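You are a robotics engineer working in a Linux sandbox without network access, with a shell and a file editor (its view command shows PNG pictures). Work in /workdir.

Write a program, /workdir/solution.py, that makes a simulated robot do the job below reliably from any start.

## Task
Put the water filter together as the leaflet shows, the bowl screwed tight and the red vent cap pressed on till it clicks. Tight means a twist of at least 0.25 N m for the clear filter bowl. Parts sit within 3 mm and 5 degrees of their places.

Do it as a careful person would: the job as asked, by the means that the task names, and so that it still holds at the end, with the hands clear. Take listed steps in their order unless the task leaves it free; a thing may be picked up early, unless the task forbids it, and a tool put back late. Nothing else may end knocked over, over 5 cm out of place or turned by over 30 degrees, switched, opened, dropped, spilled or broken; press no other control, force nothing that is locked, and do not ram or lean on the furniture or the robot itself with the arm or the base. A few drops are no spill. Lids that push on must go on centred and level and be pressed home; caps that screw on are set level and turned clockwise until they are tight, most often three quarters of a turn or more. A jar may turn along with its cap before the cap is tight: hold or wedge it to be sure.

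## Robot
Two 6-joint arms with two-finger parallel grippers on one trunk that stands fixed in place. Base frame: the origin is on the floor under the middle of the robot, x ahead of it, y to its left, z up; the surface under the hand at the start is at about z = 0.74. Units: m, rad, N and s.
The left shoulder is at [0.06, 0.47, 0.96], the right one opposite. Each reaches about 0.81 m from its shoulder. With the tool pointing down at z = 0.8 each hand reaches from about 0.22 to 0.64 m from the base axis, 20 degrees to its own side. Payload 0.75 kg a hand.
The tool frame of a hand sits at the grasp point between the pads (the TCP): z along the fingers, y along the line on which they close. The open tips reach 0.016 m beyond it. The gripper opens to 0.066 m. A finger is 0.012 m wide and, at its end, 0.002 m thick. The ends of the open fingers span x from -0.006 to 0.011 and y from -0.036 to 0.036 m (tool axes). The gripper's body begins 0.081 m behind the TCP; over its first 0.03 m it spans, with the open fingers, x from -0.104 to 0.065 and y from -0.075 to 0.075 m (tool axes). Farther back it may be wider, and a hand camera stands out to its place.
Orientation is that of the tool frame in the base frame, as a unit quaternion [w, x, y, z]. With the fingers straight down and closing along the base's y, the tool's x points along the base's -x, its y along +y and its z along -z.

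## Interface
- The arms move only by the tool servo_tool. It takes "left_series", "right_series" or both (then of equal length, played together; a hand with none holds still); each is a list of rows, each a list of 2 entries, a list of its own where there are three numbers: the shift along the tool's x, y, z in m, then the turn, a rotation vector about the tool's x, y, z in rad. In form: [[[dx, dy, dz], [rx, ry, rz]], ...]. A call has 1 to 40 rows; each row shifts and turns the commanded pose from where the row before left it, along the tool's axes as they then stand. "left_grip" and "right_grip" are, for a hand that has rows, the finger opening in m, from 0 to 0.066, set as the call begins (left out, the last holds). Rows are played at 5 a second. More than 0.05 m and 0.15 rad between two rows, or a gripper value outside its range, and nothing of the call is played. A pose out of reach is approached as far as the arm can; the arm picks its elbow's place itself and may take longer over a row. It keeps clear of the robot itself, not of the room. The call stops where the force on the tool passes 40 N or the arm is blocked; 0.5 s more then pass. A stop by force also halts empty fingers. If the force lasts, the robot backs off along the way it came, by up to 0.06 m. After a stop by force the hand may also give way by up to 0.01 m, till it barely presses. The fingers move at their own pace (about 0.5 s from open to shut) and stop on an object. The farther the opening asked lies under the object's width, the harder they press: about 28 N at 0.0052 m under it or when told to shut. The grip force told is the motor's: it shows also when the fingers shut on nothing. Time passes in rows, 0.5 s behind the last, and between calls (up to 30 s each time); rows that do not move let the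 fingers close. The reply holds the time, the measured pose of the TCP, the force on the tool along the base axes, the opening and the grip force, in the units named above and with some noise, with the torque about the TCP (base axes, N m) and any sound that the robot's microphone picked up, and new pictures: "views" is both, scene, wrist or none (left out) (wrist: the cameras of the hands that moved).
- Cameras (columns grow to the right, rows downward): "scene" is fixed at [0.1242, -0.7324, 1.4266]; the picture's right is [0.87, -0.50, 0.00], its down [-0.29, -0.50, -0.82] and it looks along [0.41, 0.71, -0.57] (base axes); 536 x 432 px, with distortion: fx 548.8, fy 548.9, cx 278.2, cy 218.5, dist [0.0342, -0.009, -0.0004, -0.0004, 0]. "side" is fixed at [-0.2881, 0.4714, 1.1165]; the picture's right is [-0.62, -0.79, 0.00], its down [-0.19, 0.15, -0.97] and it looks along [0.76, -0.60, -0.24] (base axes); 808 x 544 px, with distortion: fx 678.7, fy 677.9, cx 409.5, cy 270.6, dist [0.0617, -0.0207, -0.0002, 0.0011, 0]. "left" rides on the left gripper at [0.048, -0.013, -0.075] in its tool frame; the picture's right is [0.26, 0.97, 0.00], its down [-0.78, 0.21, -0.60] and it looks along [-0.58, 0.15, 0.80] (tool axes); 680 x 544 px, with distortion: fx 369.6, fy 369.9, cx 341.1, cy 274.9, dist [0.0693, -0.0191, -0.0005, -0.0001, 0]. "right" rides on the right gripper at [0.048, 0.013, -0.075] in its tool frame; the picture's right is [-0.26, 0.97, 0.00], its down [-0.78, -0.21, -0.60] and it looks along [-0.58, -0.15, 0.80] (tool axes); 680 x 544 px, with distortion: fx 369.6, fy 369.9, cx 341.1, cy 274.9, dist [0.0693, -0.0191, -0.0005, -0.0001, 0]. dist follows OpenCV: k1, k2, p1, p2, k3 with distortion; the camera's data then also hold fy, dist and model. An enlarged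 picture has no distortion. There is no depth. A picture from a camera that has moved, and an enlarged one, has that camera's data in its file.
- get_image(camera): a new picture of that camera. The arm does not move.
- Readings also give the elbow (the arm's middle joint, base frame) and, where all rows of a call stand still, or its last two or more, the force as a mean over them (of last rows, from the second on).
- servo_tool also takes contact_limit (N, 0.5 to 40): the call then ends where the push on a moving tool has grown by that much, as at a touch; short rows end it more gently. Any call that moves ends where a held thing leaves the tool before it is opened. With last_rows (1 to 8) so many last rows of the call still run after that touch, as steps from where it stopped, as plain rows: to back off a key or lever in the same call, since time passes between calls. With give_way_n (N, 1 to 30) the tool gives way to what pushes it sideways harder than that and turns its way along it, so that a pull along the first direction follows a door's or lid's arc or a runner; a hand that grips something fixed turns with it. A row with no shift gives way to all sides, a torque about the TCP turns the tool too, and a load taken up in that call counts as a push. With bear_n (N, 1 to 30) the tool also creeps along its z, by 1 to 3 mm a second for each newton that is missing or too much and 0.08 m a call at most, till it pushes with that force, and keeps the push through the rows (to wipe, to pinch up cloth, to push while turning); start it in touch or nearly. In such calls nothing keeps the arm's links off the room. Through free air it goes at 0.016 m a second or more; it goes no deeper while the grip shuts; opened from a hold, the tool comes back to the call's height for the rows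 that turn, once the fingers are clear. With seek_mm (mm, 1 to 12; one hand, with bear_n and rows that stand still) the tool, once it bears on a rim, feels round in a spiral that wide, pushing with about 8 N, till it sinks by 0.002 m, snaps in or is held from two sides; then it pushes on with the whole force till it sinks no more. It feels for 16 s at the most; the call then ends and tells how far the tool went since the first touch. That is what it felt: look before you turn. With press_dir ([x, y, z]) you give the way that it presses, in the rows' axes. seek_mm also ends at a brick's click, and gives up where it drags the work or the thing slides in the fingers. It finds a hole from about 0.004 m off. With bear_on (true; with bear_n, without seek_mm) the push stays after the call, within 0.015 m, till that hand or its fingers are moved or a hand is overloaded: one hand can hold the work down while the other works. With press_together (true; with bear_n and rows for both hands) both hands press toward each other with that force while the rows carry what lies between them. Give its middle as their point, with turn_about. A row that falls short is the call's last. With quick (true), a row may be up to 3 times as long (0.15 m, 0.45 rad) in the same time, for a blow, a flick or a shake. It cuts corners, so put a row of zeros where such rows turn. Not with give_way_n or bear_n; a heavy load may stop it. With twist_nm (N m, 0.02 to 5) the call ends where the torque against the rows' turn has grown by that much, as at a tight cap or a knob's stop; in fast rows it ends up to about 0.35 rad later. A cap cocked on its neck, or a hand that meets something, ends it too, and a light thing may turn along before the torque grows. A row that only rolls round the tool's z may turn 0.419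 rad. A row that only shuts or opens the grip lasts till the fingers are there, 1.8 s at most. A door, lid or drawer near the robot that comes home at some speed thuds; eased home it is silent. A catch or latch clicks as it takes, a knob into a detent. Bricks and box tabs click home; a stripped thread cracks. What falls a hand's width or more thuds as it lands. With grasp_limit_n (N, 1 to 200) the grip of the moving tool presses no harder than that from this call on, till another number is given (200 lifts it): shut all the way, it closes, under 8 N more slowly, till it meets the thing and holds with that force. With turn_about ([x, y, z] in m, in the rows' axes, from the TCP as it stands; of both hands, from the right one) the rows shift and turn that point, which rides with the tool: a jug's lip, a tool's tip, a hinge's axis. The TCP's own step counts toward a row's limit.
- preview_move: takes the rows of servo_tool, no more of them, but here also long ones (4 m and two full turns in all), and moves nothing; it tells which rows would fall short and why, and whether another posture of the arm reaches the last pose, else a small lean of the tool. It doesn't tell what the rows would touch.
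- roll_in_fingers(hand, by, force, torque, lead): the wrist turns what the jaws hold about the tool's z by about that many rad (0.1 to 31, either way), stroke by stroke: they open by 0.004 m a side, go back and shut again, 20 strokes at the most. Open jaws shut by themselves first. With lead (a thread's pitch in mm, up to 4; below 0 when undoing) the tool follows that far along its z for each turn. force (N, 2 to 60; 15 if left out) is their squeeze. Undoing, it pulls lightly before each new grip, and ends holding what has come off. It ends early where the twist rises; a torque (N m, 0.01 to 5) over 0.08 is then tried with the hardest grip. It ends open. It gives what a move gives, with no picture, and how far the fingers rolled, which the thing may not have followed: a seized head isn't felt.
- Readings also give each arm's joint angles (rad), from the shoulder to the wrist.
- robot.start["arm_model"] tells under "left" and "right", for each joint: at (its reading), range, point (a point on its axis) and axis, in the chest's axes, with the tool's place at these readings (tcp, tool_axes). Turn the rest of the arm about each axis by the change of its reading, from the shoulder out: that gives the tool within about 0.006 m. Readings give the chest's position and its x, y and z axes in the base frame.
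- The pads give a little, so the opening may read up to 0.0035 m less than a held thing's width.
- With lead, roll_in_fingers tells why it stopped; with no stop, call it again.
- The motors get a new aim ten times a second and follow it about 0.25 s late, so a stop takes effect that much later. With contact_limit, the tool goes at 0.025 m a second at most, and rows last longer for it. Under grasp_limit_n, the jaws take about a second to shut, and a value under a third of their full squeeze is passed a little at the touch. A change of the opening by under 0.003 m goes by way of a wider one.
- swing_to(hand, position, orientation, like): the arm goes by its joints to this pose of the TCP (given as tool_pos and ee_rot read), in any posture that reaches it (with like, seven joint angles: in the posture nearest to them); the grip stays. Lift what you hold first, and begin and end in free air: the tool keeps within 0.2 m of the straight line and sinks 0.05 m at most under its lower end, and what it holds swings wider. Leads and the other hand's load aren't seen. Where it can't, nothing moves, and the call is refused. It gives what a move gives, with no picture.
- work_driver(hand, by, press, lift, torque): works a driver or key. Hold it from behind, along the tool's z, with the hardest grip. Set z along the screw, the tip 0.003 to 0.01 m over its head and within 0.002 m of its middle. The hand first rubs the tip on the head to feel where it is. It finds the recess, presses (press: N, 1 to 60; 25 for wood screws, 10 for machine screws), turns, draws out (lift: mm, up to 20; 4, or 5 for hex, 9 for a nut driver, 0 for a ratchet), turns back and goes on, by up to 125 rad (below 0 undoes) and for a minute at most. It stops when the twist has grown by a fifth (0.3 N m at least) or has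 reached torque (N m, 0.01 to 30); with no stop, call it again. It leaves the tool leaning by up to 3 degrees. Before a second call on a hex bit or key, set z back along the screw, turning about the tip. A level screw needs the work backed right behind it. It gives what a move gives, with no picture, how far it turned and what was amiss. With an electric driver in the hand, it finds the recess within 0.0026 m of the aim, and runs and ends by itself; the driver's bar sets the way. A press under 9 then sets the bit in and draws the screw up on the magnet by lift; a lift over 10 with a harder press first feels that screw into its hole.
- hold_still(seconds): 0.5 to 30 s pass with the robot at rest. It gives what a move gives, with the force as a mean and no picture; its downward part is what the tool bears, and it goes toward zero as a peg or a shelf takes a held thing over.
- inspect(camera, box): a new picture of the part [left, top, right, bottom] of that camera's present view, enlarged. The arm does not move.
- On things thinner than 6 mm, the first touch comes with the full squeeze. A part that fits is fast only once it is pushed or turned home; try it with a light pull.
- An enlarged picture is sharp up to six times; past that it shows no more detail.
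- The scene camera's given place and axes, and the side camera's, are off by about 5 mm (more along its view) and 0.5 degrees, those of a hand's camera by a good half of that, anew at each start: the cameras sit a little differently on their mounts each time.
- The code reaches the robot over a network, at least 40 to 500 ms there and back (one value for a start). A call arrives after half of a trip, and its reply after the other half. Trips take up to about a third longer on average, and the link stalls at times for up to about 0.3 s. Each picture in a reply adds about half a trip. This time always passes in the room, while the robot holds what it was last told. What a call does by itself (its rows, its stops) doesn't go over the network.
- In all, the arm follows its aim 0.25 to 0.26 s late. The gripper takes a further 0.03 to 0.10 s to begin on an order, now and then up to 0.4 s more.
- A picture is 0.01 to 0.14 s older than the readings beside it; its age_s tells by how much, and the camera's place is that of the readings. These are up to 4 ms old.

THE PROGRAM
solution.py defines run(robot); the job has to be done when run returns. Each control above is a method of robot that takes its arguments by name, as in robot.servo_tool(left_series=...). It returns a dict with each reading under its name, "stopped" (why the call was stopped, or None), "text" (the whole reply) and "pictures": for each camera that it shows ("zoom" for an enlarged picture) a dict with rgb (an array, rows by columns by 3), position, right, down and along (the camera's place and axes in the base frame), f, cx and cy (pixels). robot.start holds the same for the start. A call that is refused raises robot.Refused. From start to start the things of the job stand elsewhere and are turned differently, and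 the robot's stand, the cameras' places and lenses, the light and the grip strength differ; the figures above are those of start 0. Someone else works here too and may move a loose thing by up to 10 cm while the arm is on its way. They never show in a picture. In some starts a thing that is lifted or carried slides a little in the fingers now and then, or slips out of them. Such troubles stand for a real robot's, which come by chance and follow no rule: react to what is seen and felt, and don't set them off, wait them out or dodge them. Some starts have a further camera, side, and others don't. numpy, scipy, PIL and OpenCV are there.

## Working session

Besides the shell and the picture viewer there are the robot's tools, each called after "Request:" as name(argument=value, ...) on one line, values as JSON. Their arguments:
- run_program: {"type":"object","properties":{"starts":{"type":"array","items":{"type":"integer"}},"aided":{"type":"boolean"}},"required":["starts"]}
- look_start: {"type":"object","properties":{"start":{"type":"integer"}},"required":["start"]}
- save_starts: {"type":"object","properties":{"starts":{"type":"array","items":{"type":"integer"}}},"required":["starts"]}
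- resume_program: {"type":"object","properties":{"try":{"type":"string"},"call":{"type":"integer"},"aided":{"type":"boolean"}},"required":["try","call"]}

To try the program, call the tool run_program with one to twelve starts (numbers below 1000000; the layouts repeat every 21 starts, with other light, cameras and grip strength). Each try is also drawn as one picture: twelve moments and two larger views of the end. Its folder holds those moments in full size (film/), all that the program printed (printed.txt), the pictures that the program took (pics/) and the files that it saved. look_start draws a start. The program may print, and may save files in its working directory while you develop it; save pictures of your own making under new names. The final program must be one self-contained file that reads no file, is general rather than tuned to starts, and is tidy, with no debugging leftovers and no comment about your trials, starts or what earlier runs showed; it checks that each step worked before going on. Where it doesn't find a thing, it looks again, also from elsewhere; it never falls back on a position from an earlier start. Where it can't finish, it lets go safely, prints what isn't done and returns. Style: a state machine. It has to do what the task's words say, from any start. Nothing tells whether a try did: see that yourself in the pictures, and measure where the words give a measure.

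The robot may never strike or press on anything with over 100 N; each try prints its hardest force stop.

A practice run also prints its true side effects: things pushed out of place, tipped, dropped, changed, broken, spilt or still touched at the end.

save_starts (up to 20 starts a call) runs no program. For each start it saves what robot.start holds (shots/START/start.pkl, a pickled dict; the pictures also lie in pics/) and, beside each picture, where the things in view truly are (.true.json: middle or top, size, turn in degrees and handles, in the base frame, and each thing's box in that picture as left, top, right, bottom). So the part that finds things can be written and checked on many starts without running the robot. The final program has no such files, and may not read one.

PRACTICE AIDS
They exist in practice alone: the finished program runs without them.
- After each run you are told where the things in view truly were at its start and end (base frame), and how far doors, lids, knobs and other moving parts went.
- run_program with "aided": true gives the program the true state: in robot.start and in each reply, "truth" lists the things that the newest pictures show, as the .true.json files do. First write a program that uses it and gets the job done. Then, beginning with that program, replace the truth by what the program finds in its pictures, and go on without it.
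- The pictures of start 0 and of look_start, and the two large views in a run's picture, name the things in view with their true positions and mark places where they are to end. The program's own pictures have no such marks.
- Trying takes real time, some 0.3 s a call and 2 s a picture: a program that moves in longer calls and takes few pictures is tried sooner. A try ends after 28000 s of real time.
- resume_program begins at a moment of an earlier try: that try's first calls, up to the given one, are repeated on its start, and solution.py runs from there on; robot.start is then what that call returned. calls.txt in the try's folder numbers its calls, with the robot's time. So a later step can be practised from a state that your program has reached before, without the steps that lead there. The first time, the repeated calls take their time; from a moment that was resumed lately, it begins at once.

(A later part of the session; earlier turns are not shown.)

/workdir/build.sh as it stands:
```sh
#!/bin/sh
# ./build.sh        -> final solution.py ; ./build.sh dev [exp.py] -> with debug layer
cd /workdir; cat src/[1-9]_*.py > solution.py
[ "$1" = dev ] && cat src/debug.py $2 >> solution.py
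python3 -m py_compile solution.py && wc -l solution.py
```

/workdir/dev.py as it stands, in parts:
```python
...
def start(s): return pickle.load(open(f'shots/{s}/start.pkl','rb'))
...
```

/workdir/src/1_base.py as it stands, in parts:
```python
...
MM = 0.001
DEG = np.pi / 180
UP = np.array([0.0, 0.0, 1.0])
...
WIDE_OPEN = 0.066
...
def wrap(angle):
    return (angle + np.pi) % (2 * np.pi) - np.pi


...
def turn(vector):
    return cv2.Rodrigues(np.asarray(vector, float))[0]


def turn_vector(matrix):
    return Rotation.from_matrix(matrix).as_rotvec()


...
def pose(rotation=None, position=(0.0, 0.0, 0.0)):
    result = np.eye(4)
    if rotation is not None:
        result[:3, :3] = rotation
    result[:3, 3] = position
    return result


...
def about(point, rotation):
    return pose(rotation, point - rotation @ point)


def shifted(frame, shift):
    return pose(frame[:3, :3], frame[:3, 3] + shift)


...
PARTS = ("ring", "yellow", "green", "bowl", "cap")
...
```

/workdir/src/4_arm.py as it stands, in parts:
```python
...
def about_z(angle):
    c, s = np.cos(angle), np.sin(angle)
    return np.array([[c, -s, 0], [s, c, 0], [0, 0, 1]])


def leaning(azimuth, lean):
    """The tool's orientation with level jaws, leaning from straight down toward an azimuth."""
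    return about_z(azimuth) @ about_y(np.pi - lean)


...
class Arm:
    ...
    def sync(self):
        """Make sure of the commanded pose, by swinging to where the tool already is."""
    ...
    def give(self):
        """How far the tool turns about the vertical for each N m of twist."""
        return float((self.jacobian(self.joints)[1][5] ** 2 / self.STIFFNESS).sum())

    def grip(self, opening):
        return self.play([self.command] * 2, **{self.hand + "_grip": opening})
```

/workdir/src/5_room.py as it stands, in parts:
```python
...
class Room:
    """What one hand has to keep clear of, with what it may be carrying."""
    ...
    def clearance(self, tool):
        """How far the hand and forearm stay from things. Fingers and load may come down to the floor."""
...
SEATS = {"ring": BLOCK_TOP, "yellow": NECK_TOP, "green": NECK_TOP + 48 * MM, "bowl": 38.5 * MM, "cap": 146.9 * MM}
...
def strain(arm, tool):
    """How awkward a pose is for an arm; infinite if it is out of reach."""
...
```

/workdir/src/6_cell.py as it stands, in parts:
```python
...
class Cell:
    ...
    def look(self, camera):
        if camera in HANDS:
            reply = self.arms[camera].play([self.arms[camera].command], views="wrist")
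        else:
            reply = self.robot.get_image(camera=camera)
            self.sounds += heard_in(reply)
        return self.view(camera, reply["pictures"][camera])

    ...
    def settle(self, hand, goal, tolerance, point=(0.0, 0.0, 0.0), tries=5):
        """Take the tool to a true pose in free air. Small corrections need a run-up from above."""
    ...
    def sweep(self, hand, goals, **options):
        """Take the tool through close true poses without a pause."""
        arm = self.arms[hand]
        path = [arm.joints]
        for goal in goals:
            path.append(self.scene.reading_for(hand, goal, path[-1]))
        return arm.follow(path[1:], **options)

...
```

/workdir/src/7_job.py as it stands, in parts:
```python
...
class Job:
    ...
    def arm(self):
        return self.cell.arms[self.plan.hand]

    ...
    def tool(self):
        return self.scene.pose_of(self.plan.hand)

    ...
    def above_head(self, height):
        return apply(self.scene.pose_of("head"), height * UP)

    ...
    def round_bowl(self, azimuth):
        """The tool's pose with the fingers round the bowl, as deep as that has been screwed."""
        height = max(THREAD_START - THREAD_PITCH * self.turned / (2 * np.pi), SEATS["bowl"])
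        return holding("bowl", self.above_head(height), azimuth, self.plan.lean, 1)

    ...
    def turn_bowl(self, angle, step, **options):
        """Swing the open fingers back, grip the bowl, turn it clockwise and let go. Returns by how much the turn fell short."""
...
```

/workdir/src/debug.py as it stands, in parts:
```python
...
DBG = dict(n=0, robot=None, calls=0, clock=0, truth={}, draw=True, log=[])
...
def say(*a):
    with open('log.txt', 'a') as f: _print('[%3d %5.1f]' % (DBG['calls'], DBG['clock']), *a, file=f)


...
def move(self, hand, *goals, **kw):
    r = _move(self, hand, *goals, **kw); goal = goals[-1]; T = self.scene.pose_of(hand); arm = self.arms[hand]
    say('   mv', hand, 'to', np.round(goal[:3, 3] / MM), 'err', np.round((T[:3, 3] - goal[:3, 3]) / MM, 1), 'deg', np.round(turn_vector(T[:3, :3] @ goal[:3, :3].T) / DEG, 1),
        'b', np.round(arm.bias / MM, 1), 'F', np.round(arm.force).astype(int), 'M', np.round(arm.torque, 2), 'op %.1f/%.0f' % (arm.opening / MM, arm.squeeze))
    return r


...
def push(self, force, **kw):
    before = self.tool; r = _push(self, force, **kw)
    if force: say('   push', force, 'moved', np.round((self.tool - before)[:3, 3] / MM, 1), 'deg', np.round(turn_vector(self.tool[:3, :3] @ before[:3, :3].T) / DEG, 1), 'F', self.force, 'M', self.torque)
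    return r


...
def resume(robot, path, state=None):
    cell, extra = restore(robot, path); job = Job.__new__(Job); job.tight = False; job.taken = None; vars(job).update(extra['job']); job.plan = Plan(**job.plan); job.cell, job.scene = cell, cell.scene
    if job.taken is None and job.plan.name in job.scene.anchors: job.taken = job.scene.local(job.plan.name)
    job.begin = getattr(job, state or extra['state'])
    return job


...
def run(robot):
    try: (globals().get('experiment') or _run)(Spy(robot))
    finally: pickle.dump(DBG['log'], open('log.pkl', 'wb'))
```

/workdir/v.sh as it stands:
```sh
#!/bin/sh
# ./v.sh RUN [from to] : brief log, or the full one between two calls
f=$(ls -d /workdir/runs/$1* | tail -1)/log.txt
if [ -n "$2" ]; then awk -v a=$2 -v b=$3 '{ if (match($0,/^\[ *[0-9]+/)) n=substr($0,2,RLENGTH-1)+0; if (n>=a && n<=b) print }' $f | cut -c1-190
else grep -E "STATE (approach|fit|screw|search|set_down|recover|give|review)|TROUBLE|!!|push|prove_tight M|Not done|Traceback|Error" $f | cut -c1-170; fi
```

```bash
cd /workdir; ./v.sh 031 35 50; ./v.sh 031; ./v.sh 031 128 160 | grep -v obs; grep turned runs/031*/log.txt | tail -4
```

```text
[ 35  80.6] STATE recover ring left 
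[ 37  85.1]    mv left to [590.  74. 843.] err [ 3.3 -2.7 12.7] deg [-0.7 -1.1 -0.5] b [-0.1 -0.2 -0.4] F [10 -5 -4] M [ 0.02 -0.02 -0.03] op 18.1/0
[ 39  90.3]    mv left to [ 330.  330. 1000.] err [0.1 1.9 0.3] deg [0.3 0.1 0.1] b [-0.1 -0.2 -0.4] F [-2  1 -3] M [-0.12 -0.26  0.08] op 65.8/0
[ 39  90.3]    travel left q [-0.33 -0.36  2.17 -0.26  1.    0.61] op 65.8 cpu 0.1
[ 39  90.3] STATE review ring left 
[ 43  90.3]      obs head scene* ok sup 0.80 n 170 sur 1.2 d(mm) [ 0.6 -0.4 -0.6] rot 0.1
[ 43  90.3]      obs head right* ok sup 0.91 n 268 sur 1.0 d(mm) [0.  0.3 0.4] rot 0.0
[ 43  90.3]      obs head left* ok sup 0.95 n 282 sur 1.6 d(mm) [0.8 0.4 0.5] rot 0.1
[ 43  90.3]      obs head side* ok sup 0.89 n 233 sur 1.5 d(mm) [-2.9  3.9  1.2] rot 0.1
[ 43  90.3]    recognise ring True cpu 2.0
[ 43  90.3]      obs ring scene* ok sup 0.89 n 86 sur 0.8 d(mm) [ 0.1 -0.5 -0.5] rot 0.0
[ 43  90.3]      obs ring right* ok sup 0.92 n 95 sur 0.3 d(mm) [-0.1  0.1  0. ] rot 0.0
[ 43  90.3]      obs ring left* ok sup 0.92 n 97 sur 0.4 d(mm) [ 0.2  0.1 -0. ] rot 0.1
[ 43  90.3]      obs ring side* ok sup 0.85 n 74 sur 0.7 d(mm) [ 0.1 -0.3 -0.2] rot 0.2
[ 43  90.3]   >> ring est [563.3  49.2 773.4] tilt 0.0 foot-head [ 0.   0.  29.4] | true(43) [570.  50. 774.] tilt 0 yaw 117.0
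[ 43  90.3] STATE tick_off ring left 
[ 43  90.3] PRINT Fitted: black seal ring.
[ 43  90.3] STATE survey None None 
[ 47  97.8]      obs head scene ok sup 0.89 n 64 sur 0.3 d(mm) [-0.2  0.2  0. ] rot 0.0
[ 47  97.8]      obs head right ok sup 0.92 n 65 sur 0.3 d(mm) [-0.  -0.1 -0.2] rot 0.0
[ 47  97.8]      obs head left ok sup 0.85 n 67 sur 0.4 d(mm) [-0.1  0.  -0.2] rot 0.0
[ 47  97.8]      obs head side ok sup 0.95 n 56 sur 0.1 d(mm) [-0.  -0.1  0. ] rot 0.0
[ 47  97.8]      obs yellow scene ok sup 1.00 n 31 sur 0.5 d(mm) [ 0.4 -0.1 -0.2] rot 0.0
[ 47  97.8]      obs yellow right ok sup 0.95 n 38 sur 0.3 d(mm) [-0.  -0.1 -0.1] rot 0.0
[ 47  97.8]      obs yellow side ok sup 1.00 n 30 sur 0.5 d(mm) [ 0.7  0.3 -0.3] rot 0.0
[ 47  97.8]      obs green scene ok sup 1.00 n 30 sur 0.2 d(mm) [0.  0.2 0.1] rot 0.0
[ 47  97.8]      obs green right ok sup 1.00 n 30 sur 0.4 d(mm) [ 0.3 -0.1 -0.1] rot 0.0
[ 47  97.8]      obs green left ok sup 0.97 n 34 sur 0.3 d(mm) [-0.   0.1 -0.1] rot 0.0
[ 47  97.8]      obs green side ok sup 1.00 n 30 sur 0.3 d(mm) [ 0.1 -0.1  0.4] rot 0.0
[ 47  97.8]      obs bowl scene ok sup 0.82 n 75 sur 0.3 d(mm) [-0.1  0.1  0.2] rot 0.0
[ 47  97.8]      obs bowl right ok sup 0.90 n 98 sur 0.4 d(mm) [-0.2 -0.  -0.1] rot 0.0
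[ 47  97.8]      obs bowl left ok sup 0.94 n 65 sur 0.5 d(mm) [-0.3 -0.2  0.1] rot 0.0
[ 47  97.8]      obs bowl side ok sup 0.88 n 59 sur 0.7 d(mm) [0.9 0.1 0.4] rot 0.0
[ 47  97.8]      obs cap scene ok sup 1.00 n 30 sur 0.1 d(mm) [-0.   0.1  0.1] rot 0.0
[ 47  97.8]      obs cap right ok sup 1.00 n 30 sur 0.8 d(mm) [ 0.6 -0.4 -0.2] rot 0.0
[ 47  97.8]      obs cap left ok sup 1.00 n 30 sur 0.4 d(mm) [-0.1  0.2 -0.1] rot 0.0
[ 47  97.8]      obs cap side ok sup 1.00 n 30 sur 0.2 d(mm) [-0.1 -0.2  0.1] rot 0.0
[ 47  97.8]   >> yellow est [ 455.6 -109.8  764. ] tilt 0.0 foot-head [-107.6 -159.1   -0. ] | true(47) [ 463. -109.  764.] tilt 0 yaw -14.0
[ 47  97.8]   >> green est [482.8 135.8 756. ] tilt 0.0 foot-head [-80.4  86.5  -0. ] | true(47) [489. 137. 756.] tilt 0 yaw -143.0
[ 47  97.8]   >> bowl est [ 549.9 -158.9  799.3] tilt 0.0 foot-head [ -13.4 -208.1   -0. ] | true(47) [ 557. -158.  799.] tilt 0 yaw 166.0
[ 47  97.8]   >> cap est [632.7 314.8 748.5] tilt 0.0 foot-head [ 69.5 265.6  -0. ] | true(47) [639. 316. 748.] tilt 0 yaw 33.0
[ 47  97.8] missing [] cpu 1.2
[ 47  97.8] STATE choose None None 
[ 47  97.8] cpu 1.1
[ 47  97.8] STATE approach yellow left cost 1.0 lean 40 side 1 az -55 -39 spot None
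[ 48 105.4]    mv left to [434. -78. 819.] err [-0.4 -2.1  0.1] deg [ 0.1  0.1 -0. ] b [0. 0. 0.] F [0 0 0] M [0.14 0.19 0.01] op 65.8/0
[ 48 105.4]    travel left q [-0.95  0.86  1.17 -0.07  0.38  0.01] op 65.8 cpu 0.1
[ 49 106.4]      obs yellow left ok sup 0.93 n 124 sur 1.3 d(mm) [ 0.5  0.7 -0.7] rot 0.0
[ 50 109.5]    mv left to [445. -93. 796.] err [-0.4  0.5 -0.3] deg [ 0.1 -0.2 -0.2] b [0. 0. 0.] F [  9 -14  -2] M [ 0.24  0.14 -0.04] op 65.8/0
[ 35  80.6] STATE recover ring left 
[ 39  90.3] STATE review ring left 
[ 47  97.8] STATE approach yellow left cost 1.0 lean 40 side 1 az -55 -39 spot None
[ 60 127.0] STATE fit_cartridge yellow left 
[ 75 152.6] STATE approach green left cost 0.5 lean 30 side 1 az -23 -39 spot None
[ 91 187.1] STATE fit_cartridge green left 
[109 220.6] STATE approach bowl right cost 3.7 lean 50 side 1 az 9 45 spot None
[127 263.9] STATE fit_bowl bowl right 
[141 303.5] TROUBLE in fit_bowl the right hand does not come to its place
[141 303.5] STATE recover bowl right 
[142 307.9] STATE set_down bowl right 
[154 330.3] STATE approach bowl left cost 0.9 lean 35 side 1 az -61 -39 spot None
[172 373.6] STATE fit_bowl bowl left 
[191 416.1] STATE screw bowl left 
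[271 655.4] STATE approach cap left cost 0.4 lean 30 side 1 az -15 -39 spot None
[285 686.3] STATE fit_cap cap left 
[294 707.1]    push 5 moved [-0.4  0.4 -1.9] deg [0.6 0.2 0. ] F [-1.4  0.9  6.6] M [ 0.04 -0.17  0.  ]
[295 708.9]    !! servo_tool ['heard: snap']
[295 708.9]    push 8 moved [-1.   0.1 -2.3] deg [ 0.7 -0.  -0.2] F [-3.8  2.3  8.3] M [-0.15 -0.42  0.02]
[296 710.7]    push 1.0 moved [ 2.8  4.3 -4. ] deg [0.5 0.  0.4] F [-2.5  3.3  4.3] M [-0.18 -0.17 -0.03]
[128 267.5]    mv right to [563.  50. 926.] err [-0.5 -0.9 -3. ] deg [-0.4  0.2 -0.1] b [-0.1  0.3 -1. ] F [ 1  1 -2] M [ 0.15 -0.12  0.01] op 57.8/21
[129 270.7]    mv right to [563.  50. 928.] err [-0.4 -2.4 -5.3] deg [-0.4  0.4 -0.2] b [0.3 0.8 1. ] F [15 15 -1] M [-0.13  0.23  0.  ] op 57.8/21
[130 274.0]    mv right to [563.  51. 930.] err [-0.3 -0.4 -1.6] deg [-0.2  0.3 -0.1] b [0.5 1.8 3.1] F [2 4 0] M [-0.26  0.08 -0.02] op 57.8/21
[131 276.8]    mv right to [563.  51. 930.] err [-0.2 -4.  -9.1] deg [-0.8  0.5 -0. ] b [0.6 1.1 2.4] F [-4 -4 -6] M [ 0.28 -0.16  0.02] op 57.8/21
[132 279.2]    mv right to [563.  52. 932.] err [ 0.1 -1.1 -1.9] deg [-0.3 -0.  -0.3] b [0.6 2.9 5. ] F [-1 -1 -3] M [ 0.2  -0.12  0.03] op 57.8/21
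[133 282.6]    mv right to [563.  52. 861.] err [-2.1 -1.7 -0.3] deg [-0.3  0.3  0.3] b [0.2 2.2 3.5] F [-10  -9  -3] M [ 0.17 -0.28 -0.01] op 57.4/20
[134 285.4]    mv right to [564.  52. 859.] err [-1.5 -2.3 -2.8] deg [-0.1  0.2 -0.4] b [1.3 2.1 1.9] F [ 2  3 -4] M [ 0.14 -0.25  0.  ] op 57.4/20
[136 286.4]   >> bowl est [562.7  48.1 863.1] tilt 1.3 foot-head [-1.9 -1.7 63.8] | true(136) [570.  48. 863.] tilt 1 yaw -162.0
[137 291.0]    mv right to [565.  53. 853.] err [-0.2 -2.5 -4.6] deg [-0.3  0.3 -0.2] b [1.5 2.2 2.4] F [-5 -5 -3] M [ 0.07 -0.16  0.04] op 57.4/20
[138 294.2]    mv right to [565.  53. 854.] err [-0.1 -2.8 -1.2] deg [-0.4  0.2 -0.3] b [1.  2.5 3.5] F [-10 -12  -1] M [ 0.28 -0.17  0.01] op 57.4/19
[139 297.0]    mv right to [564.  54. 853.] err [-1.6 -0.3 -3.1] deg [-0.5  0.4  0. ] b [0.7 2.8 2.3] F [-7 -9 -3] M [ 0.26 -0.21  0.  ] op 57.4/20
[140 300.0]    mv right to [565.  53. 854.] err [-0.5 -4.2 -6.6] deg [-0.8  0.4 -0.5] b [1.3 1.8 2.7] F [-5 -6 -4] M [ 0.28 -0.15 -0.01] op 57.4/20
[141 303.5]    mv right to [565.  54. 856.] err [-1.2 -0.9 -0.9] deg [-0.3  0.3 -0.1] b [1.1 3.3 4.7] F [-9 -9 -2] M [ 0.15 -0.31  0.01] op 57.4/20
[141 303.5] TROUBLE in fit_bowl the right hand does not come to its place
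[141 303.5] PRINT Setback: the right hand does not come to its place.
[141 303.5] STATE recover bowl right 
[141 303.5] STATE put_back bowl right 
[142 307.9]    mv right to [564.  53. 944.] err [-1.1 -0.8 -3. ] deg [-0.1  0.2  0.2] b [1.3 2.2 2.8] F [-5 -4 -4] M [ 0.12 -0.24 -0.04] op 57.3/20
[142 307.9] STATE set_down bowl right 
[143 313.7]    mv right to [340. -58. 822.] err [ 0.6 -2.3 -0. ] deg [-0.4 -0.  -0.4] b [1.3 2.2 2.8] F [ 0 -1 -3] M [ 0.25 -0.12 -0.1 ] op 57.3/20
[143 313.7]    travel right q [ 0.97  0.46  2.12  0.03 -0.34 -0.05] op 57.3 cpu 0.5
[144 314.8]   >> bowl est [339.1 -63.  826.7] tilt 0.5 foot-head [-223.8 -112.3   27.4] | true(144) [347. -62. 826.] tilt 1 yaw -155.0
[145 318.6]    mv right to [341. -57. 803.] err [1.8 0.4 1. ] deg [-0.1  0.1 -0.1] b [0. 0. 0.] F [ 3  0 -3] M [ 0.13 -0.15  0.12] op 57.3/20
[146 320.8]    mv right to [340. -58. 793.] err [ 2.  -0.3  3.7] deg [ 0.4 -0.4 -0.3] b [-0.9 -0.2 -0.5] F [0 1 3] M [-0.23  0.19 -0.04] op 57.3/20
[149 326.4]    mv right to [ 307. -109.  848.] err [-2.2  0.2 -1.6] deg [-0.3  0.2  0.2] b [-0.9 -0.2 -0.5] F [-1  2 -7] M [ 0.3  -0.17 -0.05] op 65.9/0
[150 327.4] STATE survey bowl right 
[154 330.3]   >> bowl est [341.9 -60.1 799.2] tilt 0.0 foot-head [-220.9 -109.1   -0. ] | true(154) [350. -60. 799.] tilt 0 yaw -155.0
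[154 330.3]   >> cap est [632.2 314.3 748.5] tilt 0.0 foot-head [ 69.4 265.3  -0.1] | true(154) [639. 316. 748.] tilt 0 yaw 33.0
[154 330.3] missing [] cpu 0.9
[154 330.3] STATE choose None None 
[154 330.3] cpu 0.6
[154 330.3] STATE approach bowl left cost 0.9 lean 35 side 1 az -61 -39 spot None
[155 335.8]    mv right to [ 330. -330. 1000.] err [ 2.1 -1.6  1.1] deg [-0.2 -0.3 -0.1] b [-0.9 -0.2 -0.5] F [6 0 2] M [0.   0.3  0.04] op 65.9/0
[155 335.8]    travel right q [ 0.33 -0.32  2.14  0.25  1.03 -0.8 ] op 65.9 cpu 0.1
[156 339.6]    mv left to [311.  -1. 888.] err [-2.   1.8 -0.6] deg [ 0.2 -0.   0.1] b [0. 0. 0.] F [ 0  1 -3] M [-0.22 -0.21  0.  ] op 65.9/0
[156 339.6]    travel left q [-1.06  0.37  1.78 -0.06  0.35  0.01] op 65.9 cpu 0.1
[158 343.9]    mv left to [320. -18. 863.] err [ 0.1 -1.1  1.3] deg [-0.1 -0.2  0.1] b [0. 0. 0.] F [ 2 -5  0] M [0.3  0.16 0.  ] op 65.9/0
[160 348.5]    mv left to [343. -60. 792.] err [ 0.4  0.5 -1.2] deg [ 0.1 -0.  -0.1] b [-0.1  0.6 -0.7] F [ 0  0 -1] M [ 0.27  0.16 -0.01] op 65.9/0
[250 616.2] turned 1090.4 short 1.6 twist 0.28 M [ 0.14  0.23 -0.16] F [ 5.8 -1.8 -0.7]
[254 626.2] turned 1102.0 short 0.4 twist 0.07 M [0.15 0.22 0.17] F [ 4.3 -4.2  0. ]
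[258 634.7] turned 1112.7 short 1.3 twist 0.23 M [0.29 0.13 0.11] F [-6.9  6.   0.4]
[262 645.0] turned 1123.0 short 1.8 twist 0.30 M [0.28 0.1  0.12] F [ 2.1 -3.3 -1.6]
```

```bash
cd /workdir; for r in 023_start1 023_start4 024_start3 024_start5 024_start6 028_start3 028_start7 028_start8 028_start11 031_start9; do echo $r; grep ">> bowl" runs/$r/log.txt | tail -3 | sed 's/.*| //' | tr '\n' ';'; echo; grep "mv .* op 5[78]" runs/$r/log.txt | tail -1 | sed 's/.*op/op/'; done; grep "turned" runs/031*/log.txt | cut -c1-70; sed -n '/STATE fit_cap/,$p' runs/031*/log.txt | cut -c1-190
```

```text
023_start1

023_start4

024_start3
true(126) [520. -50. 864.] tilt 0 yaw 144.0;true(131) [520. -50. 847.] tilt 0 yaw 144.0;true(136) [520. -50. 847.] tilt 0 yaw 144.0;
op 57.4/22
024_start5
true(140) [520. -52. 865.] tilt 1 yaw 102.0;true(148) [520. -50. 847.] tilt 0 yaw 103.0;true(153) [520. -50. 847.] tilt 0 yaw 103.0;
op 57.5/30
024_start6
true(119) [572. -98. 848.] tilt 3 yaw -71.0;true(122) [ 570. -100.  847.] tilt 0 yaw -71.0;true(127) [ 570. -100.  847.] tilt 0 yaw -71.0;
op 57.9/18
028_start3
true(136) [519. -50. 865.] tilt 0 yaw 144.0;true(144) [520. -50. 847.] tilt 0 yaw 144.0;true(149) [520. -50. 847.] tilt 0 yaw 144.0;
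op 57.4/22
028_start7
true(121) [520. -51. 864.] tilt 1 yaw 119.0;true(125) [522. -48. 848.] tilt 3 yaw 119.0;true(130) [520. -50. 847.] tilt 0 yaw 120.0;
op 57.2/27
028_start8
true(134) [520.   1. 865.] tilt 0 yaw -98.0;true(138) [520.   0. 847.] tilt 0 yaw -98.0;true(143) [520.   0. 847.] tilt 0 yaw -98.0;
op 57.2/22
028_start11
true(124) [520.  49. 864.] tilt 0 yaw -121.0;true(132) [520.  50. 847.] tilt 0 yaw -122.0;true(137) [520.  50. 847.] tilt 0 yaw -122.0;
op 57.2/30
031_start9
true(186) [570.  50. 847.] tilt 0 yaw -134.0;true(191) [570.  50. 847.] tilt 0 yaw -134.0;true(267) [570.  50. 838.] tilt 0 yaw -143.0;
op 57.8/21
[198 436.0] turned 80.1 short -0.1 twist -0.02 M [-0.05  0.09 -0.03] F
[202 450.0] turned 160.4 short -0.3 twist -0.05 M [-0.06  0.02  0.07] 
[206 463.1] turned 240.5 short -0.1 twist -0.03 M [-0.08 -0.15  0.18] 
[210 477.0] turned 320.0 short 0.5 twist 0.10 M [-0.04  0.27 -0.17] F 
[214 490.9] turned 400.3 short -0.3 twist -0.05 M [ 0.1   0.18 -0.22] 
[218 504.8] turned 480.3 short -0.0 twist -0.00 M [-0.11 -0.02  0.07] 
[222 518.7] turned 560.1 short 0.2 twist 0.03 M [ 0.02  0.21 -0.21] F 
[226 532.9] turned 640.1 short 0.1 twist 0.01 M [-0.01  0.07 -0.07] F 
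[230 546.0] turned 719.8 short 0.3 twist 0.05 M [-0.05 -0.01  0.07] F 
[234 560.2] turned 799.7 short 0.1 twist 0.01 M [ 0.17  0.16 -0.26] F 
[238 573.8] turned 880.0 short -0.2 twist -0.04 M [ 0.06  0.13 -0.14] 
[242 588.0] turned 959.8 short 0.1 twist 0.02 M [-0.02  0.17 -0.13] F 
[246 601.5] turned 1039.7 short 0.2 twist 0.03 M [ 0.03  0.2  -0.11] F
[250 616.2] turned 1090.4 short 1.6 twist 0.28 M [ 0.14  0.23 -0.16] F
[254 626.2] turned 1102.0 short 0.4 twist 0.07 M [0.15 0.22 0.17] F [ 
[258 634.7] turned 1112.7 short 1.3 twist 0.23 M [0.29 0.13 0.11] F [-
[262 645.0] turned 1123.0 short 1.8 twist 0.30 M [0.28 0.1  0.12] F [ 
[285 686.3] STATE fit_cap cap left 
[286 689.7]    mv left to [561.  49. 927.] err [-0.7  0.1 -0.6] deg [0.1 0.  0. ] b [-0.3 -0.7 -0. ] F [ 8 -5  1] M [ 0.14  0.3  -0.03] op 17.0/21
[287 692.5]    mv left to [562.  50. 927.] err [0.5 2.5 0.7] deg [ 0.3  0.  -0. ] b [ 0.2 -0.4  0.3] F [-11   9  -3] M [-0.26 -0.2   0.02] op 17.0/21
[288 695.5]    mv left to [561.  49. 927.] err [-1.3 -0.6  1. ] deg [ 0.3 -0.  -0. ] b [-0.1 -1.5 -0.2] F [1 0 0] M [0.21 0.12 0.02] op 17.0/21
[289 698.3]    mv left to [562.  50. 927.] err [-0.3  0.3  0.2] deg [ 0.1 -0.2 -0.2] b [ 0.6 -0.5 -0.6] F [-4  4 -3] M [-0.25 -0.19  0.  ] op 17.0/21
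[290 701.5]    mv left to [562.  50. 914.] err [-0.7  1.  -1. ] deg [ 0.3  0.  -0.3] b [ 0.4 -0.4 -0.4] F [ 5 -4 -1] M [ 0.11  0.25 -0.05] op 17.0/21
[291 702.5]      obs head left ok sup 0.83 n 15 sur 0.9 d(mm) [0.2 0.  0.1] rot 0.1
[291 702.5]      obs bowl left ok sup 0.98 n 96 sur 1.5 d(mm) [0.  0.3 0.2] rot 0.1
[291 702.5]      obs cap left ok sup 0.98 n 43 sur 0.4 d(mm) [-0.5  0.   0.3] rot 0.1
[292 702.5]      obs head right* ok sup 0.88 n 112 sur 0.4 d(mm) [-0.1  0.1  0. ] rot 0.0
[292 702.5]      obs bowl right* ok sup 0.74 n 104 sur 0.9 d(mm) [-0.1 -0.2 -0.1] rot 0.1
[292 702.5]      obs cap right* ok sup 0.91 n 31 sur 1.3 d(mm) [-0.7 -6.8  2.4] rot 0.1
[292 702.5]   >> cap est [562.8  49.7 897.3] tilt 0.2 foot-head [  0.1   0.5 148.8] | true(292) [570.  51. 898.] tilt 1 yaw 8.0
[293 705.3]    mv left to [562.  50. 909.] err [-0.7  0.4  5.3] deg [ 0.1 -0.1 -0.4] b [ 0.4 -0.4 -0.4] F [-15  11  -3] M [-0.25 -0.24  0.02] op 17.0/21
[294 707.1]    push 5 moved [-0.4  0.4 -1.9] deg [0.6 0.2 0. ] F [-1.4  0.9  6.6] M [ 0.04 -0.17  0.  ]
[295 708.9]    !! servo_tool ['heard: snap']
[295 708.9]    push 8 moved [-1.   0.1 -2.3] deg [ 0.7 -0.  -0.2] F [-3.8  2.3  8.3] M [-0.15 -0.42  0.02]
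[296 710.7]    push 1.0 moved [ 2.8  4.3 -4. ] deg [0.5 0.  0.4] F [-2.5  3.3  4.3] M [-0.18 -0.17 -0.03]
[299 716.1]    mv left to [539.  73. 959.] err [ 0.2  0.  -2.4] deg [ 0.1 -0.2 -0.4] b [ 0.4 -0.4 -0.4] F [12 -9  2] M [ 0.26  0.19 -0.04] op 40.0/0
[299 716.1] STATE check cap left 
[300 717.1]      obs head left NO sup 0.53 n 10 sur 0.8 d(mm) [0.2 0.  0.1] rot 0.0
[300 717.1]      obs bowl left ok sup 0.85 n 85 sur 1.6 d(mm) [0.3 0.2 0.3] rot 0.0
[301 717.1]      obs head right* ok sup 0.93 n 119 sur 0.4 d(mm) [-0.1  0.2  0. ] rot 0.0
[301 717.1]      obs bowl right* ok sup 0.88 n 117 sur 1.1 d(mm) [-0.1 -0.2 -0.1] rot 0.1
[301 717.1]      obs cap left ok sup 0.98 n 46 sur 0.9 d(mm) [-0.4  0.6  1.4] rot 0.3
[301 717.1]      obs cap right* ok sup 1.00 n 49 sur 1.5 d(mm) [ 0.3 -0.5 -1. ] rot 0.4
[301 717.1]   >> cap est [562.8  49.1 895.4] tilt 0.0 foot-head [ -0.    0.  146.9] | true(301) [570.  50. 896.] tilt 0 yaw 7.0
[301 717.1] STATE tick_off cap left 
[301 717.1] PRINT Fitted: red vent cap.
[301 717.1] STATE finish None None 
[302 722.1]    mv left to [ 330.  330. 1000.] err [ 2.1 -0.9  0.5] deg [ 0.2 -0.3 -0.4] b [ 0.4 -0.4 -0.4] F [ 5 -4 -1] M [-0.02 -0.31  0.07] op 65.9/0
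[302 722.1]    travel left q [-0.34 -0.35  2.17 -0.26  0.99  0.61] op 65.9 cpu 0.0
[302 722.1] PRINT The filter is put together.grep: runs/023_start1/log.txt: No such file or directory
grep: runs/023_start1/log.txt: No such file or directory
grep: runs/023_start4/log.txt: No such file or directory
grep: runs/023_start4/log.txt: No such file or directory
```

```bash
cd /workdir; sed -n '1,3p;208,214p' runs/031_start9/calls.txt; wc -l runs/031_start9/calls.txt; ls runs/031_start9/keep_24*
cat > e12.py <<'EOF'

def experiment(robot):
    job = resume(robot, '/workdir/runs/031_start9/keep_246_stroke.pkl'); cell = job.cell; hand = job.plan.hand; arm = job.arm
    DBG['draw'] = False
    job.turn_bowl(30 * DEG, 3 * DEG)
    def test(first, count, step, down=0.0):
        azimuth = first - wrap(first - np.arctan2(*job.tool[1::-1, 2]))
        cell.sweep(hand, [job.round_bowl(a) for a in np.linspace(azimuth, first, int(abs(first - azimuth) / (6 * DEG)) + 2)])
        arm.grip(0.0); start, axis = job.tool, job.above_head(0.0)
        for k in range(count + 1):
            goals = [shifted(about(axis, about_z(-a * step * DEG)) @ start, -down * UP) for a in (max(k - .5, 0), k)]
            cell.sweep(hand, goals, views='wrist')
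            got = -turn_vector(job.tool[:3, :3] @ start[:3, :3].T)[2]; t = DBG['truth']['clear']
            say('TEST want %.1f got %.1f twist %.2f' % (k * step, got / DEG, (k * step * DEG - got) / arm.give()), 'yaw', t['yaw'], 'M', arm.torque, 'F', arm.force, 'op %.1f' % (arm.opening / MM), arm.squeeze, 'dpos', np.round((job.tool - goals[-1])[:3, 3] / MM, 1))
        arm.push(0.0, **{hand + '_grip': WIDE_OPEN}); cell.look(hand); say('TEST open yaw', DBG['truth']['clear']['yaw'])
    test(job.plan.pick_azimuth - 10 * DEG, 20, 2)
    test(job.plan.pick_azimuth - 40 * DEG, 10, 2, 0.003)
EOF
./build.sh dev e12.py
```

```text
1 1.2 s swing_to
2 3.8 s servo_tool
3 4.8 s swing_to
208 469.0 s servo_tool
209 475.2 s servo_tool
210 477.0 s servo_tool
211 481.4 s servo_tool
212 483.3 s servo_tool
213 489.1 s servo_tool
214 490.9 s servo_tool
302 runs/031_start9/calls.txt
runs/031_start9/keep_242_stroke.pkl
runs/031_start9/keep_246_stroke.pkl
2239 solution.py
```

Request:
resume_program(try="031_start9", call=246, aided=true)

```text
start 9: the program ran to its end; ended at 686 s after 44 calls; force stops 1, the hardest at 40 N; side effects: none; picture: runs/032_start9/film.png
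truly, at the start (base frame, m): black seal ring middle [0.466, 0.27, 0.744], turned 147.0 degrees; yellow softener cartridge middle [0.463, -0.109, 0.764], turned -14.0 degrees; green carbon cartridge middle [0.489, 0.137, 0.756], turned -143.0 degrees; clear filter bowl middle [0.557, -0.158, 0.799], turned 166.0 degrees; red vent cap middle [0.639, 0.316, 0.748], turned 33.0 degrees
truly, at the end (base frame, m): black seal ring middle [0.57, 0.05, 0.774], turned 114.0 degrees; yellow softener cartridge middle [0.57, 0.051, 0.817], turned 3.0 degrees; green carbon cartridge middle [0.57, 0.051, 0.857], turned -147.0 degrees; clear filter bowl middle [0.57, 0.05, 0.838], turned -148.0 degrees; red vent cap middle [0.639, 0.316, 0.748], turned 33.0 degrees; leaflet middle [0.817, 0.03, 0.873], turned -91.0 degrees
```

```bash
cd /workdir; grep "TEST\|!!\|turned" runs/032*/log.txt | cut -c1-220
```

```text
[250 610.4] turned 1069.5 short 0.1 twist 0.03 M [0.22 0.22 0.07] F [ 7.2 -8.3 -1.4]
[253 616.1] TEST want 0.0 got 0.1 twist -0.02 yaw -137.0 M [0.27 0.26 0.23] F [ 11.4 -12.1   0.5] op 57.4 20.6 dpos [ 0.  -0.1 -0.1]
[254 618.0] TEST want 2.0 got 2.5 twist -0.09 yaw -139.0 M [-0.19 -0.3  -0.3 ] F [-3.   4.4 -1.1] op 57.4 20.9 dpos [-0.3  0.1  0. ]
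[255 620.0] TEST want 4.0 got 4.3 twist -0.05 yaw -141.0 M [ 0.1  -0.3   0.07] F [-3.7  4.   0.9] op 57.4 21.0 dpos [-0.1  0.2 -0. ]
[256 621.9] TEST want 6.0 got 5.5 twist 0.09 yaw -142.0 M [-0.11 -0.29  0.05] F [-3.6  3.9  1.2] op 57.4 20.6 dpos [-0.1  0.1 -0.1]
[257 623.9] TEST want 8.0 got 7.3 twist 0.12 yaw -143.0 M [0.39 0.22 0.31] F [ 4.9 -5.3 -0.2] op 57.4 21.4 dpos [ 0.8 -0.  -0.4]
[258 625.9] TEST want 10.0 got 9.2 twist 0.14 yaw -143.0 M [-0.51 -0.03 -0.08] F [-0.2  1.2  0.6] op 57.4 21.3 dpos [ 1.1 -0.3 -0.5]
[259 627.8] TEST want 12.0 got 10.9 twist 0.19 yaw -144.0 M [-0.69  0.11 -0.17] F [ 7.8 -7.5  0. ] op 57.4 21.2 dpos [ 1.6 -0.2 -0.5]
[260 629.7] TEST want 14.0 got 13.0 twist 0.18 yaw -144.0 M [0.43 0.06 0.54] F [  8.8 -10.1   1.2] op 57.4 20.9 dpos [ 1.1  0.  -0.6]
[261 631.7] TEST want 16.0 got 14.9 twist 0.19 yaw -145.0 M [-0.3  -0.02  0.15] F [ 3.5 -4.  -0.6] op 57.6 21.3 dpos [ 0.3  0.6 -0.2]
[262 633.7] TEST want 18.0 got 16.8 twist 0.21 yaw -145.0 M [ 0.34 -0.26  0.72] F [-7.1  5.5  0. ] op 57.9 21.2 dpos [ 0.6  0.4 -0.5]
[263 635.6] TEST want 20.0 got 18.6 twist 0.25 yaw -146.0 M [0.38 0.26 0.51] F [ 7.3 -9.3  0.2] op 58.1 21.4 dpos [ 1.6 -0.1 -0.2]
[264 637.5] TEST want 22.0 got 20.2 twist 0.32 yaw -146.0 M [-0.54 -0.08  0.1 ] F [ 3.8 -2.2 -2.7] op 58.1 21.3 dpos [ 1.8 -0.4 -0.3]
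[265 639.5] TEST want 24.0 got 22.1 twist 0.34 yaw -146.0 M [-0.14 -0.14  0.4 ] F [ 6.6 -6.  -5.8] op 58.1 20.8 dpos [ 2.3 -0.7 -0.4]
[266 641.6] TEST want 26.0 got 23.6 twist 0.45 yaw -146.0 M [-0.02  0.1   0.48] F [ 17.4 -14.5  -6.3] op 57.9 21.2 dpos [ 2.6 -1.1 -0.6]
[267 643.6] TEST want 28.0 got 25.8 twist 0.41 yaw -147.0 M [-0.36 -0.39  0.68] F [ 7.2 -5.9 -9. ] op 57.8 21.4 dpos [ 2.8 -1.5  0.1]
[268 645.2]    !! servo_tool ['stopped in row 4 (left hand): the force on the tool passed its limit at 40 N (the readings are from after the ']
[268 645.2] TEST want 30.0 got 27.1 twist 0.54 yaw -148.0 M [0.02 0.02 0.09] F [ 6.  -3.8 -0.1] op 57.4 20.9 dpos [ 3.2 -2.  -0. ]
[269 647.2] TEST want 32.0 got 29.5 twist 0.45 yaw -148.0 M [ 0.2  -0.33  0.97] F [ 17.5 -17.9 -13.2] op 57.3 20.4 dpos [ 3.6 -2.5  1.3]
[270 649.1] TEST want 34.0 got 33.3 twist 0.13 yaw -148.0 M [-0.25  0.26 -0.01] F [ 20.5 -15.7  -6.6] op 57.4 20.7 dpos [ 2.8 -2.8  1.7]
[271 651.2] TEST want 36.0 got 35.6 twist 0.07 yaw -148.0 M [-0.29  0.13 -0.03] F [ 17.2 -12.3  -7.8] op 57.4 20.6 dpos [ 1.9 -2.   1.9]
[272 653.1] TEST want 38.0 got 37.1 twist 0.16 yaw -148.0 M [-0.1  -0.42  0.43] F [ 15.3 -13.1  -8.9] op 57.4 21.1 dpos [ 1.4 -1.1  1.8]
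[273 655.1] TEST want 40.0 got 39.3 twist 0.12 yaw -148.0 M [-0.42 -0.32  0.21] F [-0.4 -2.3 -8.9] op 57.4 20.3 dpos [ 0.7 -0.3  2.2]
[275 658.0] TEST open yaw -148.0
[278 663.4] TEST want 0.0 got 0.0 twist -0.00 yaw -148.0 M [-0.51 -0.09 -0.15] F [ 3.  -2.8 -7.6] op 57.4 21.0 dpos [-0.4  0.4  3.2]
[279 665.4] TEST want 2.0 got 1.5 twist 0.09 yaw -148.0 M [-0.14  0.47 -0.19] F [ 9.3 -6.5 -5.2] op 57.3 20.9 dpos [0.  0.1 3.7]
[280 667.3] TEST want 4.0 got 3.4 twist 0.12 yaw -148.0 M [-0.29  0.19  0.06] F [ 0.9 -0.4 -0.6] op 57.3 21.3 dpos [-0.1  0.4  3.8]
[281 669.3] TEST want 6.0 got 5.0 twist 0.19 yaw -148.0 M [-0.26  0.51 -0.16] F [ 2.2 -0.9  0.1] op 57.3 21.4 dpos [-0.   0.4  4.2]
[282 671.2] TEST want 8.0 got 6.7 twist 0.24 yaw -148.0 M [-0.2  -0.24  0.35] F [-3.5  0.  -2.1] op 57.3 21.1 dpos [-0.2  1.1  5.2]
[283 673.2] TEST want 10.0 got 9.0 twist 0.18 yaw -148.0 M [ 0.04 -0.44  0.46] F [-7.4  2.8 -5.7] op 57.3 20.6 dpos [0.1 1.  5.5]
[284 675.2] TEST want 12.0 got 10.9 twist 0.21 yaw -148.0 M [-0.26  0.14  0.19] F [-2.4  0.5 -8.1] op 57.3 20.9 dpos [0.2 0.8 5.8]
[285 677.1] TEST want 14.0 got 12.5 twist 0.28 yaw -148.0 M [-0.13 -0.31  0.52] F [-9.7  5.1 -8. ] op 57.3 20.2 dpos [0.4 0.6 6.2]
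[286 679.1] TEST want 16.0 got 16.1 twist -0.02 yaw -148.0 M [0.13 0.02 0.06] F [ 1.5 -2.3 -5.8] op 57.0 20.3 dpos [ 0.6 -0.4  7.1]
[287 681.0] TEST want 18.0 got 18.0 twist -0.00 yaw -148.0 M [ 0.19  0.18 -0.04] F [ 9.2 -5.8 -4.7] op 56.5 19.1 dpos [ 1.1 -1.5  7.1]
[288 682.9] TEST want 20.0 got 19.6 twist 0.08 yaw -148.0 M [-0.27 -0.21  0.31] F [-3.   1.6 -7.8] op 56.3 19.0 dpos [ 1.1 -1.6  7.5]
[290 686.0] TEST open yaw -148.0
```

```bash
cd /workdir
cat > e13.py <<'EOF'

def experiment(robot):
    job = resume(robot, '/workdir/runs/031_start9/keep_246_stroke.pkl'); cell = job.cell; hand = job.plan.hand; arm = job.arm
    DBG['draw'] = False
    job.turn_bowl(25 * DEG, 3 * DEG)
    mid = job.plan.pick_azimuth - 10 * DEG
    def yaw():
        cell.look(hand); return DBG['truth']['clear']['yaw']
    def at(az, height, padx, padz, lean):
        R = leaning(az, lean * DEG); return pose(R, job.above_head(SEATS['bowl'] + height * MM) - R @ (MM * np.array([padx, 0, padz])))
    def twist(angles, step):
        arm.grip(0.0); start, axis = job.tool, job.above_head(0.0); last = 0; out = []
        for a in angles:
            goals = [about(axis, about_z(-b * DEG)) @ start for b in np.linspace(last, a, int(abs(a - last) / step + .5) + 1)[1:]]
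            r = cell.sweep(hand, goals, views='wrist'); last = a
            got = -turn_vector(job.tool[:3, :3] @ start[:3, :3].T)[2]
            out.append('%d: yaw %d tw %.2f op %.1f%s' % (a, DBG['truth']['clear']['yaw'], (a * DEG - got) / arm.give(), arm.opening / MM, ' STOP' if r['stopped'] else ''))
            if r['stopped']: break
        arm.push(0.0, **{hand + '_grip': WIDE_OPEN}); arm.sync()
        return ' | '.join(out)
    for height, padx, padz, lean, step in ((48, 3, 4, 35, 2), (48, 3, 12, 35, 2), (48, 3, -4, 35, 2), (48, 3, 4, 35, 6), (70, 3, 4, 22, 2), (48, 3, 4, 50, 2), (9, 4, 11, 50, 2)):
        y = yaw()
        for k in range(3):
            if y < -139:
                cell.move(hand, at(mid - 30 * DEG, 48, 3, 4, 35)); say('   undo', twist([-25], 4)); y = yaw()
        cell.move(hand, at(mid + 5 * DEG, height, padx, padz, lean)); cell.settle(hand, at(mid + 5 * DEG, height, padx, padz, lean), 1.2 * MM)
        free = y + 141
        say('TEST', (height, padx, padz, lean, step), 'from', y, twist([free + 8, free + 14, free + 20], step))
EOF
./build.sh dev e13.py
```

```text
2250 solution.py
```

Request:
resume_program(try="031_start9", call=246, aided=true)

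```text
start 9: the program crashed; ended at 789 s after 91 calls; force stops 0; side effects: none; picture: runs/033_start9/film.png
truly, at the start (base frame, m): black seal ring middle [0.466, 0.27, 0.744], turned 147.0 degrees; yellow softener cartridge middle [0.463, -0.109, 0.764], turned -14.0 degrees; green carbon cartridge middle [0.489, 0.137, 0.756], turned -143.0 degrees; clear filter bowl middle [0.557, -0.158, 0.799], turned 166.0 degrees; red vent cap middle [0.639, 0.316, 0.748], turned 33.0 degrees
truly, at the end (base frame, m): black seal ring middle [0.57, 0.05, 0.774], turned 116.0 degrees; yellow softener cartridge middle [0.57, 0.051, 0.817], turned 3.0 degrees; green carbon cartridge middle [0.57, 0.051, 0.857], turned -147.0 degrees; clear filter bowl middle [0.57, 0.05, 0.838], turned -120.0 degrees; red vent cap middle [0.639, 0.316, 0.748], turned 33.0 degrees; leaflet middle [0.817, 0.03, 0.873], turned -91.0 degrees
Traceback (most recent call last):
  File "solution.py", line 2221, in run
    try: (globals().get('experiment') or _run)(Spy(robot))
         ~~~~~~~~~~~~~~~~~~~~~~~~~~~~~~~~~~~~~^^^^^^^^^^^^
  File "solution.py", line 2248, in experiment
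    cell.move(hand, at(mid + 5 * DEG, height, padx, padz, lean)); cell.settle(hand, at(mid + 5 * DEG, height, padx, padz, lean), 1.2 * MM)
                                                                  ~~~~~~~~~~~^^^^^^^^^^^^^^^^^^^^^^^^^^^^^^^^^^^^^^^^^^^^^^^^^^^^^^^^^^^^^
  File "solution.py", line 1431, in settle
    raise Trouble("the %s hand does not come to its place" % hand)
<run_path>.Trouble: the left hand does not come to its place
```

```bash
cd /workdir; grep "TEST\|!!\|undo" $(ls -d runs/* | tail -1)/log.txt | cut -c1-220
```

```text
[261 633.2] TEST (48, 3, 4, 35, 2) from -135.0 14: yaw -143 tw 0.17 op 57.4 | 20: yaw -144 tw 0.26 op 57.4 | 26: yaw -145 tw 0.36 op 57.9
[267 643.7]    undo -25: yaw -120 tw -0.02 op 57.6
[280 674.6] TEST (48, 3, 12, 35, 2) from -120.0 29: yaw -143 tw 0.18 op 58.4 | 35: yaw -143 tw 0.13 op 57.8 | 41: yaw -144 tw 0.20 op 57.6
[286 685.2]    undo -25: yaw -119 tw -0.02 op 57.6
[298 713.3] TEST (48, 3, -4, 35, 2) from -118.0 31: yaw -143 tw 0.27 op 56.6 | 37: yaw -145 tw 0.36 op 57.0 | 43: yaw -146 tw 0.12 op 57.3
[304 724.0]    undo -25: yaw -146 tw -0.36 op 58.1
[310 735.9]    undo -25: yaw -145 tw -0.36 op 57.9
[316 747.1]    undo -25: yaw -121 tw -0.02 op 57.8
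[324 761.2] TEST (48, 3, 4, 35, 6) from -121.0 28: yaw -143 tw 0.21 op 58.2 | 34: yaw -143 tw 0.11 op 57.4 | 40: yaw -144 tw 0.19 op 57.4
[330 771.2]    undo -25: yaw -119 tw -0.00 op 57.4
```

```bash
cd /workdir
cat > e14.py <<'EOF'

def experiment(robot):
    job = resume(robot, '/workdir/runs/031_start9/keep_246_stroke.pkl'); cell = job.cell; hand = job.plan.hand; arm = job.arm
    DBG['draw'] = False
    job.turn_bowl(33 * DEG, 3 * DEG)
    mid = job.plan.pick_azimuth - 10 * DEG
    def yaw():
        cell.look(hand); return DBG['truth']['clear']['yaw']
    def at(az, height, padx, padz, lean):
        R = leaning(az, lean * DEG); return pose(R, job.above_head(SEATS['bowl'] + height * MM) - R @ (MM * np.array([padx, 0, padz])))
    def twist(angles):
        arm.grip(0.0); start, axis = job.tool, job.above_head(0.0); last = 0; tw = []; op = [arm.opening]; dz = []
        for a in angles:
            goals = [about(axis, about_z(-b * DEG)) @ start for b in np.linspace(last, a, 3)[1:]]
            r = cell.sweep(hand, goals); last = a
            got = -turn_vector(job.tool[:3, :3] @ start[:3, :3].T)[2]
            tw.append((a * DEG - got) / arm.give()); op.append(arm.opening); dz.append((job.tool - goals[-1])[2, 3])
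            if r['stopped'] or tw[-1] > .7: break
        arm.push(0.0, **{hand + '_grip': WIDE_OPEN}); arm.sync()
        return 'tw %s op %s dz %s' % (np.round(tw, 2), np.round(np.array(op) / MM, 1), np.round(np.array(dz) / MM))
    for v in ((48, 3, 4, 35), (48, 3, -4, 35), (60, 3, -10, 35), (60, 3, -18, 35), (60, 3, -4, 45), (60, 3, -4, 55), (75, 3, -4, 28), (9, 4, 11, 50), (9, 4, 6, 45)):
        goal = at(mid + 5 * DEG, *v)
        if strain(arm, goal) == np.inf or Room(job.scene, hand, WIDE_OPEN, PARTS[:4], other_arm=False).clearance(goal) < 0.001: say('TEST', v, 'not possible'); continue
        try: cell.move(hand, goal); cell.settle(hand, goal, 1.5 * MM)
        except Trouble: say('TEST', v, 'no settle'); continue
        say('TEST', v, twist(range(4, 37, 4)), 'yaw', yaw())
EOF
./build.sh dev e14.py
```

```text
2248 solution.py
```

Request:
resume_program(try="031_start9", call=246, aided=true)

```text
start 9: the program ran to its end; ended at 836 s after 124 calls; force stops 5, the hardest at 40 N; side effects: none; picture: runs/034_start9/film.png
truly, at the start (base frame, m): black seal ring middle [0.466, 0.27, 0.744], turned 147.0 degrees; yellow softener cartridge middle [0.463, -0.109, 0.764], turned -14.0 degrees; green carbon cartridge middle [0.489, 0.137, 0.756], turned -143.0 degrees; clear filter bowl middle [0.557, -0.158, 0.799], turned 166.0 degrees; red vent cap middle [0.639, 0.316, 0.748], turned 33.0 degrees
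truly, at the end (base frame, m): black seal ring middle [0.57, 0.05, 0.774], turned 113.0 degrees; yellow softener cartridge middle [0.57, 0.051, 0.817], turned 3.0 degrees; green carbon cartridge middle [0.57, 0.051, 0.857], turned -147.0 degrees; clear filter bowl middle [0.57, 0.05, 0.838], turned -150.0 degrees; red vent cap middle [0.639, 0.316, 0.748], turned 33.0 degrees; leaflet middle [0.817, 0.03, 0.873], turned -91.0 degrees
```

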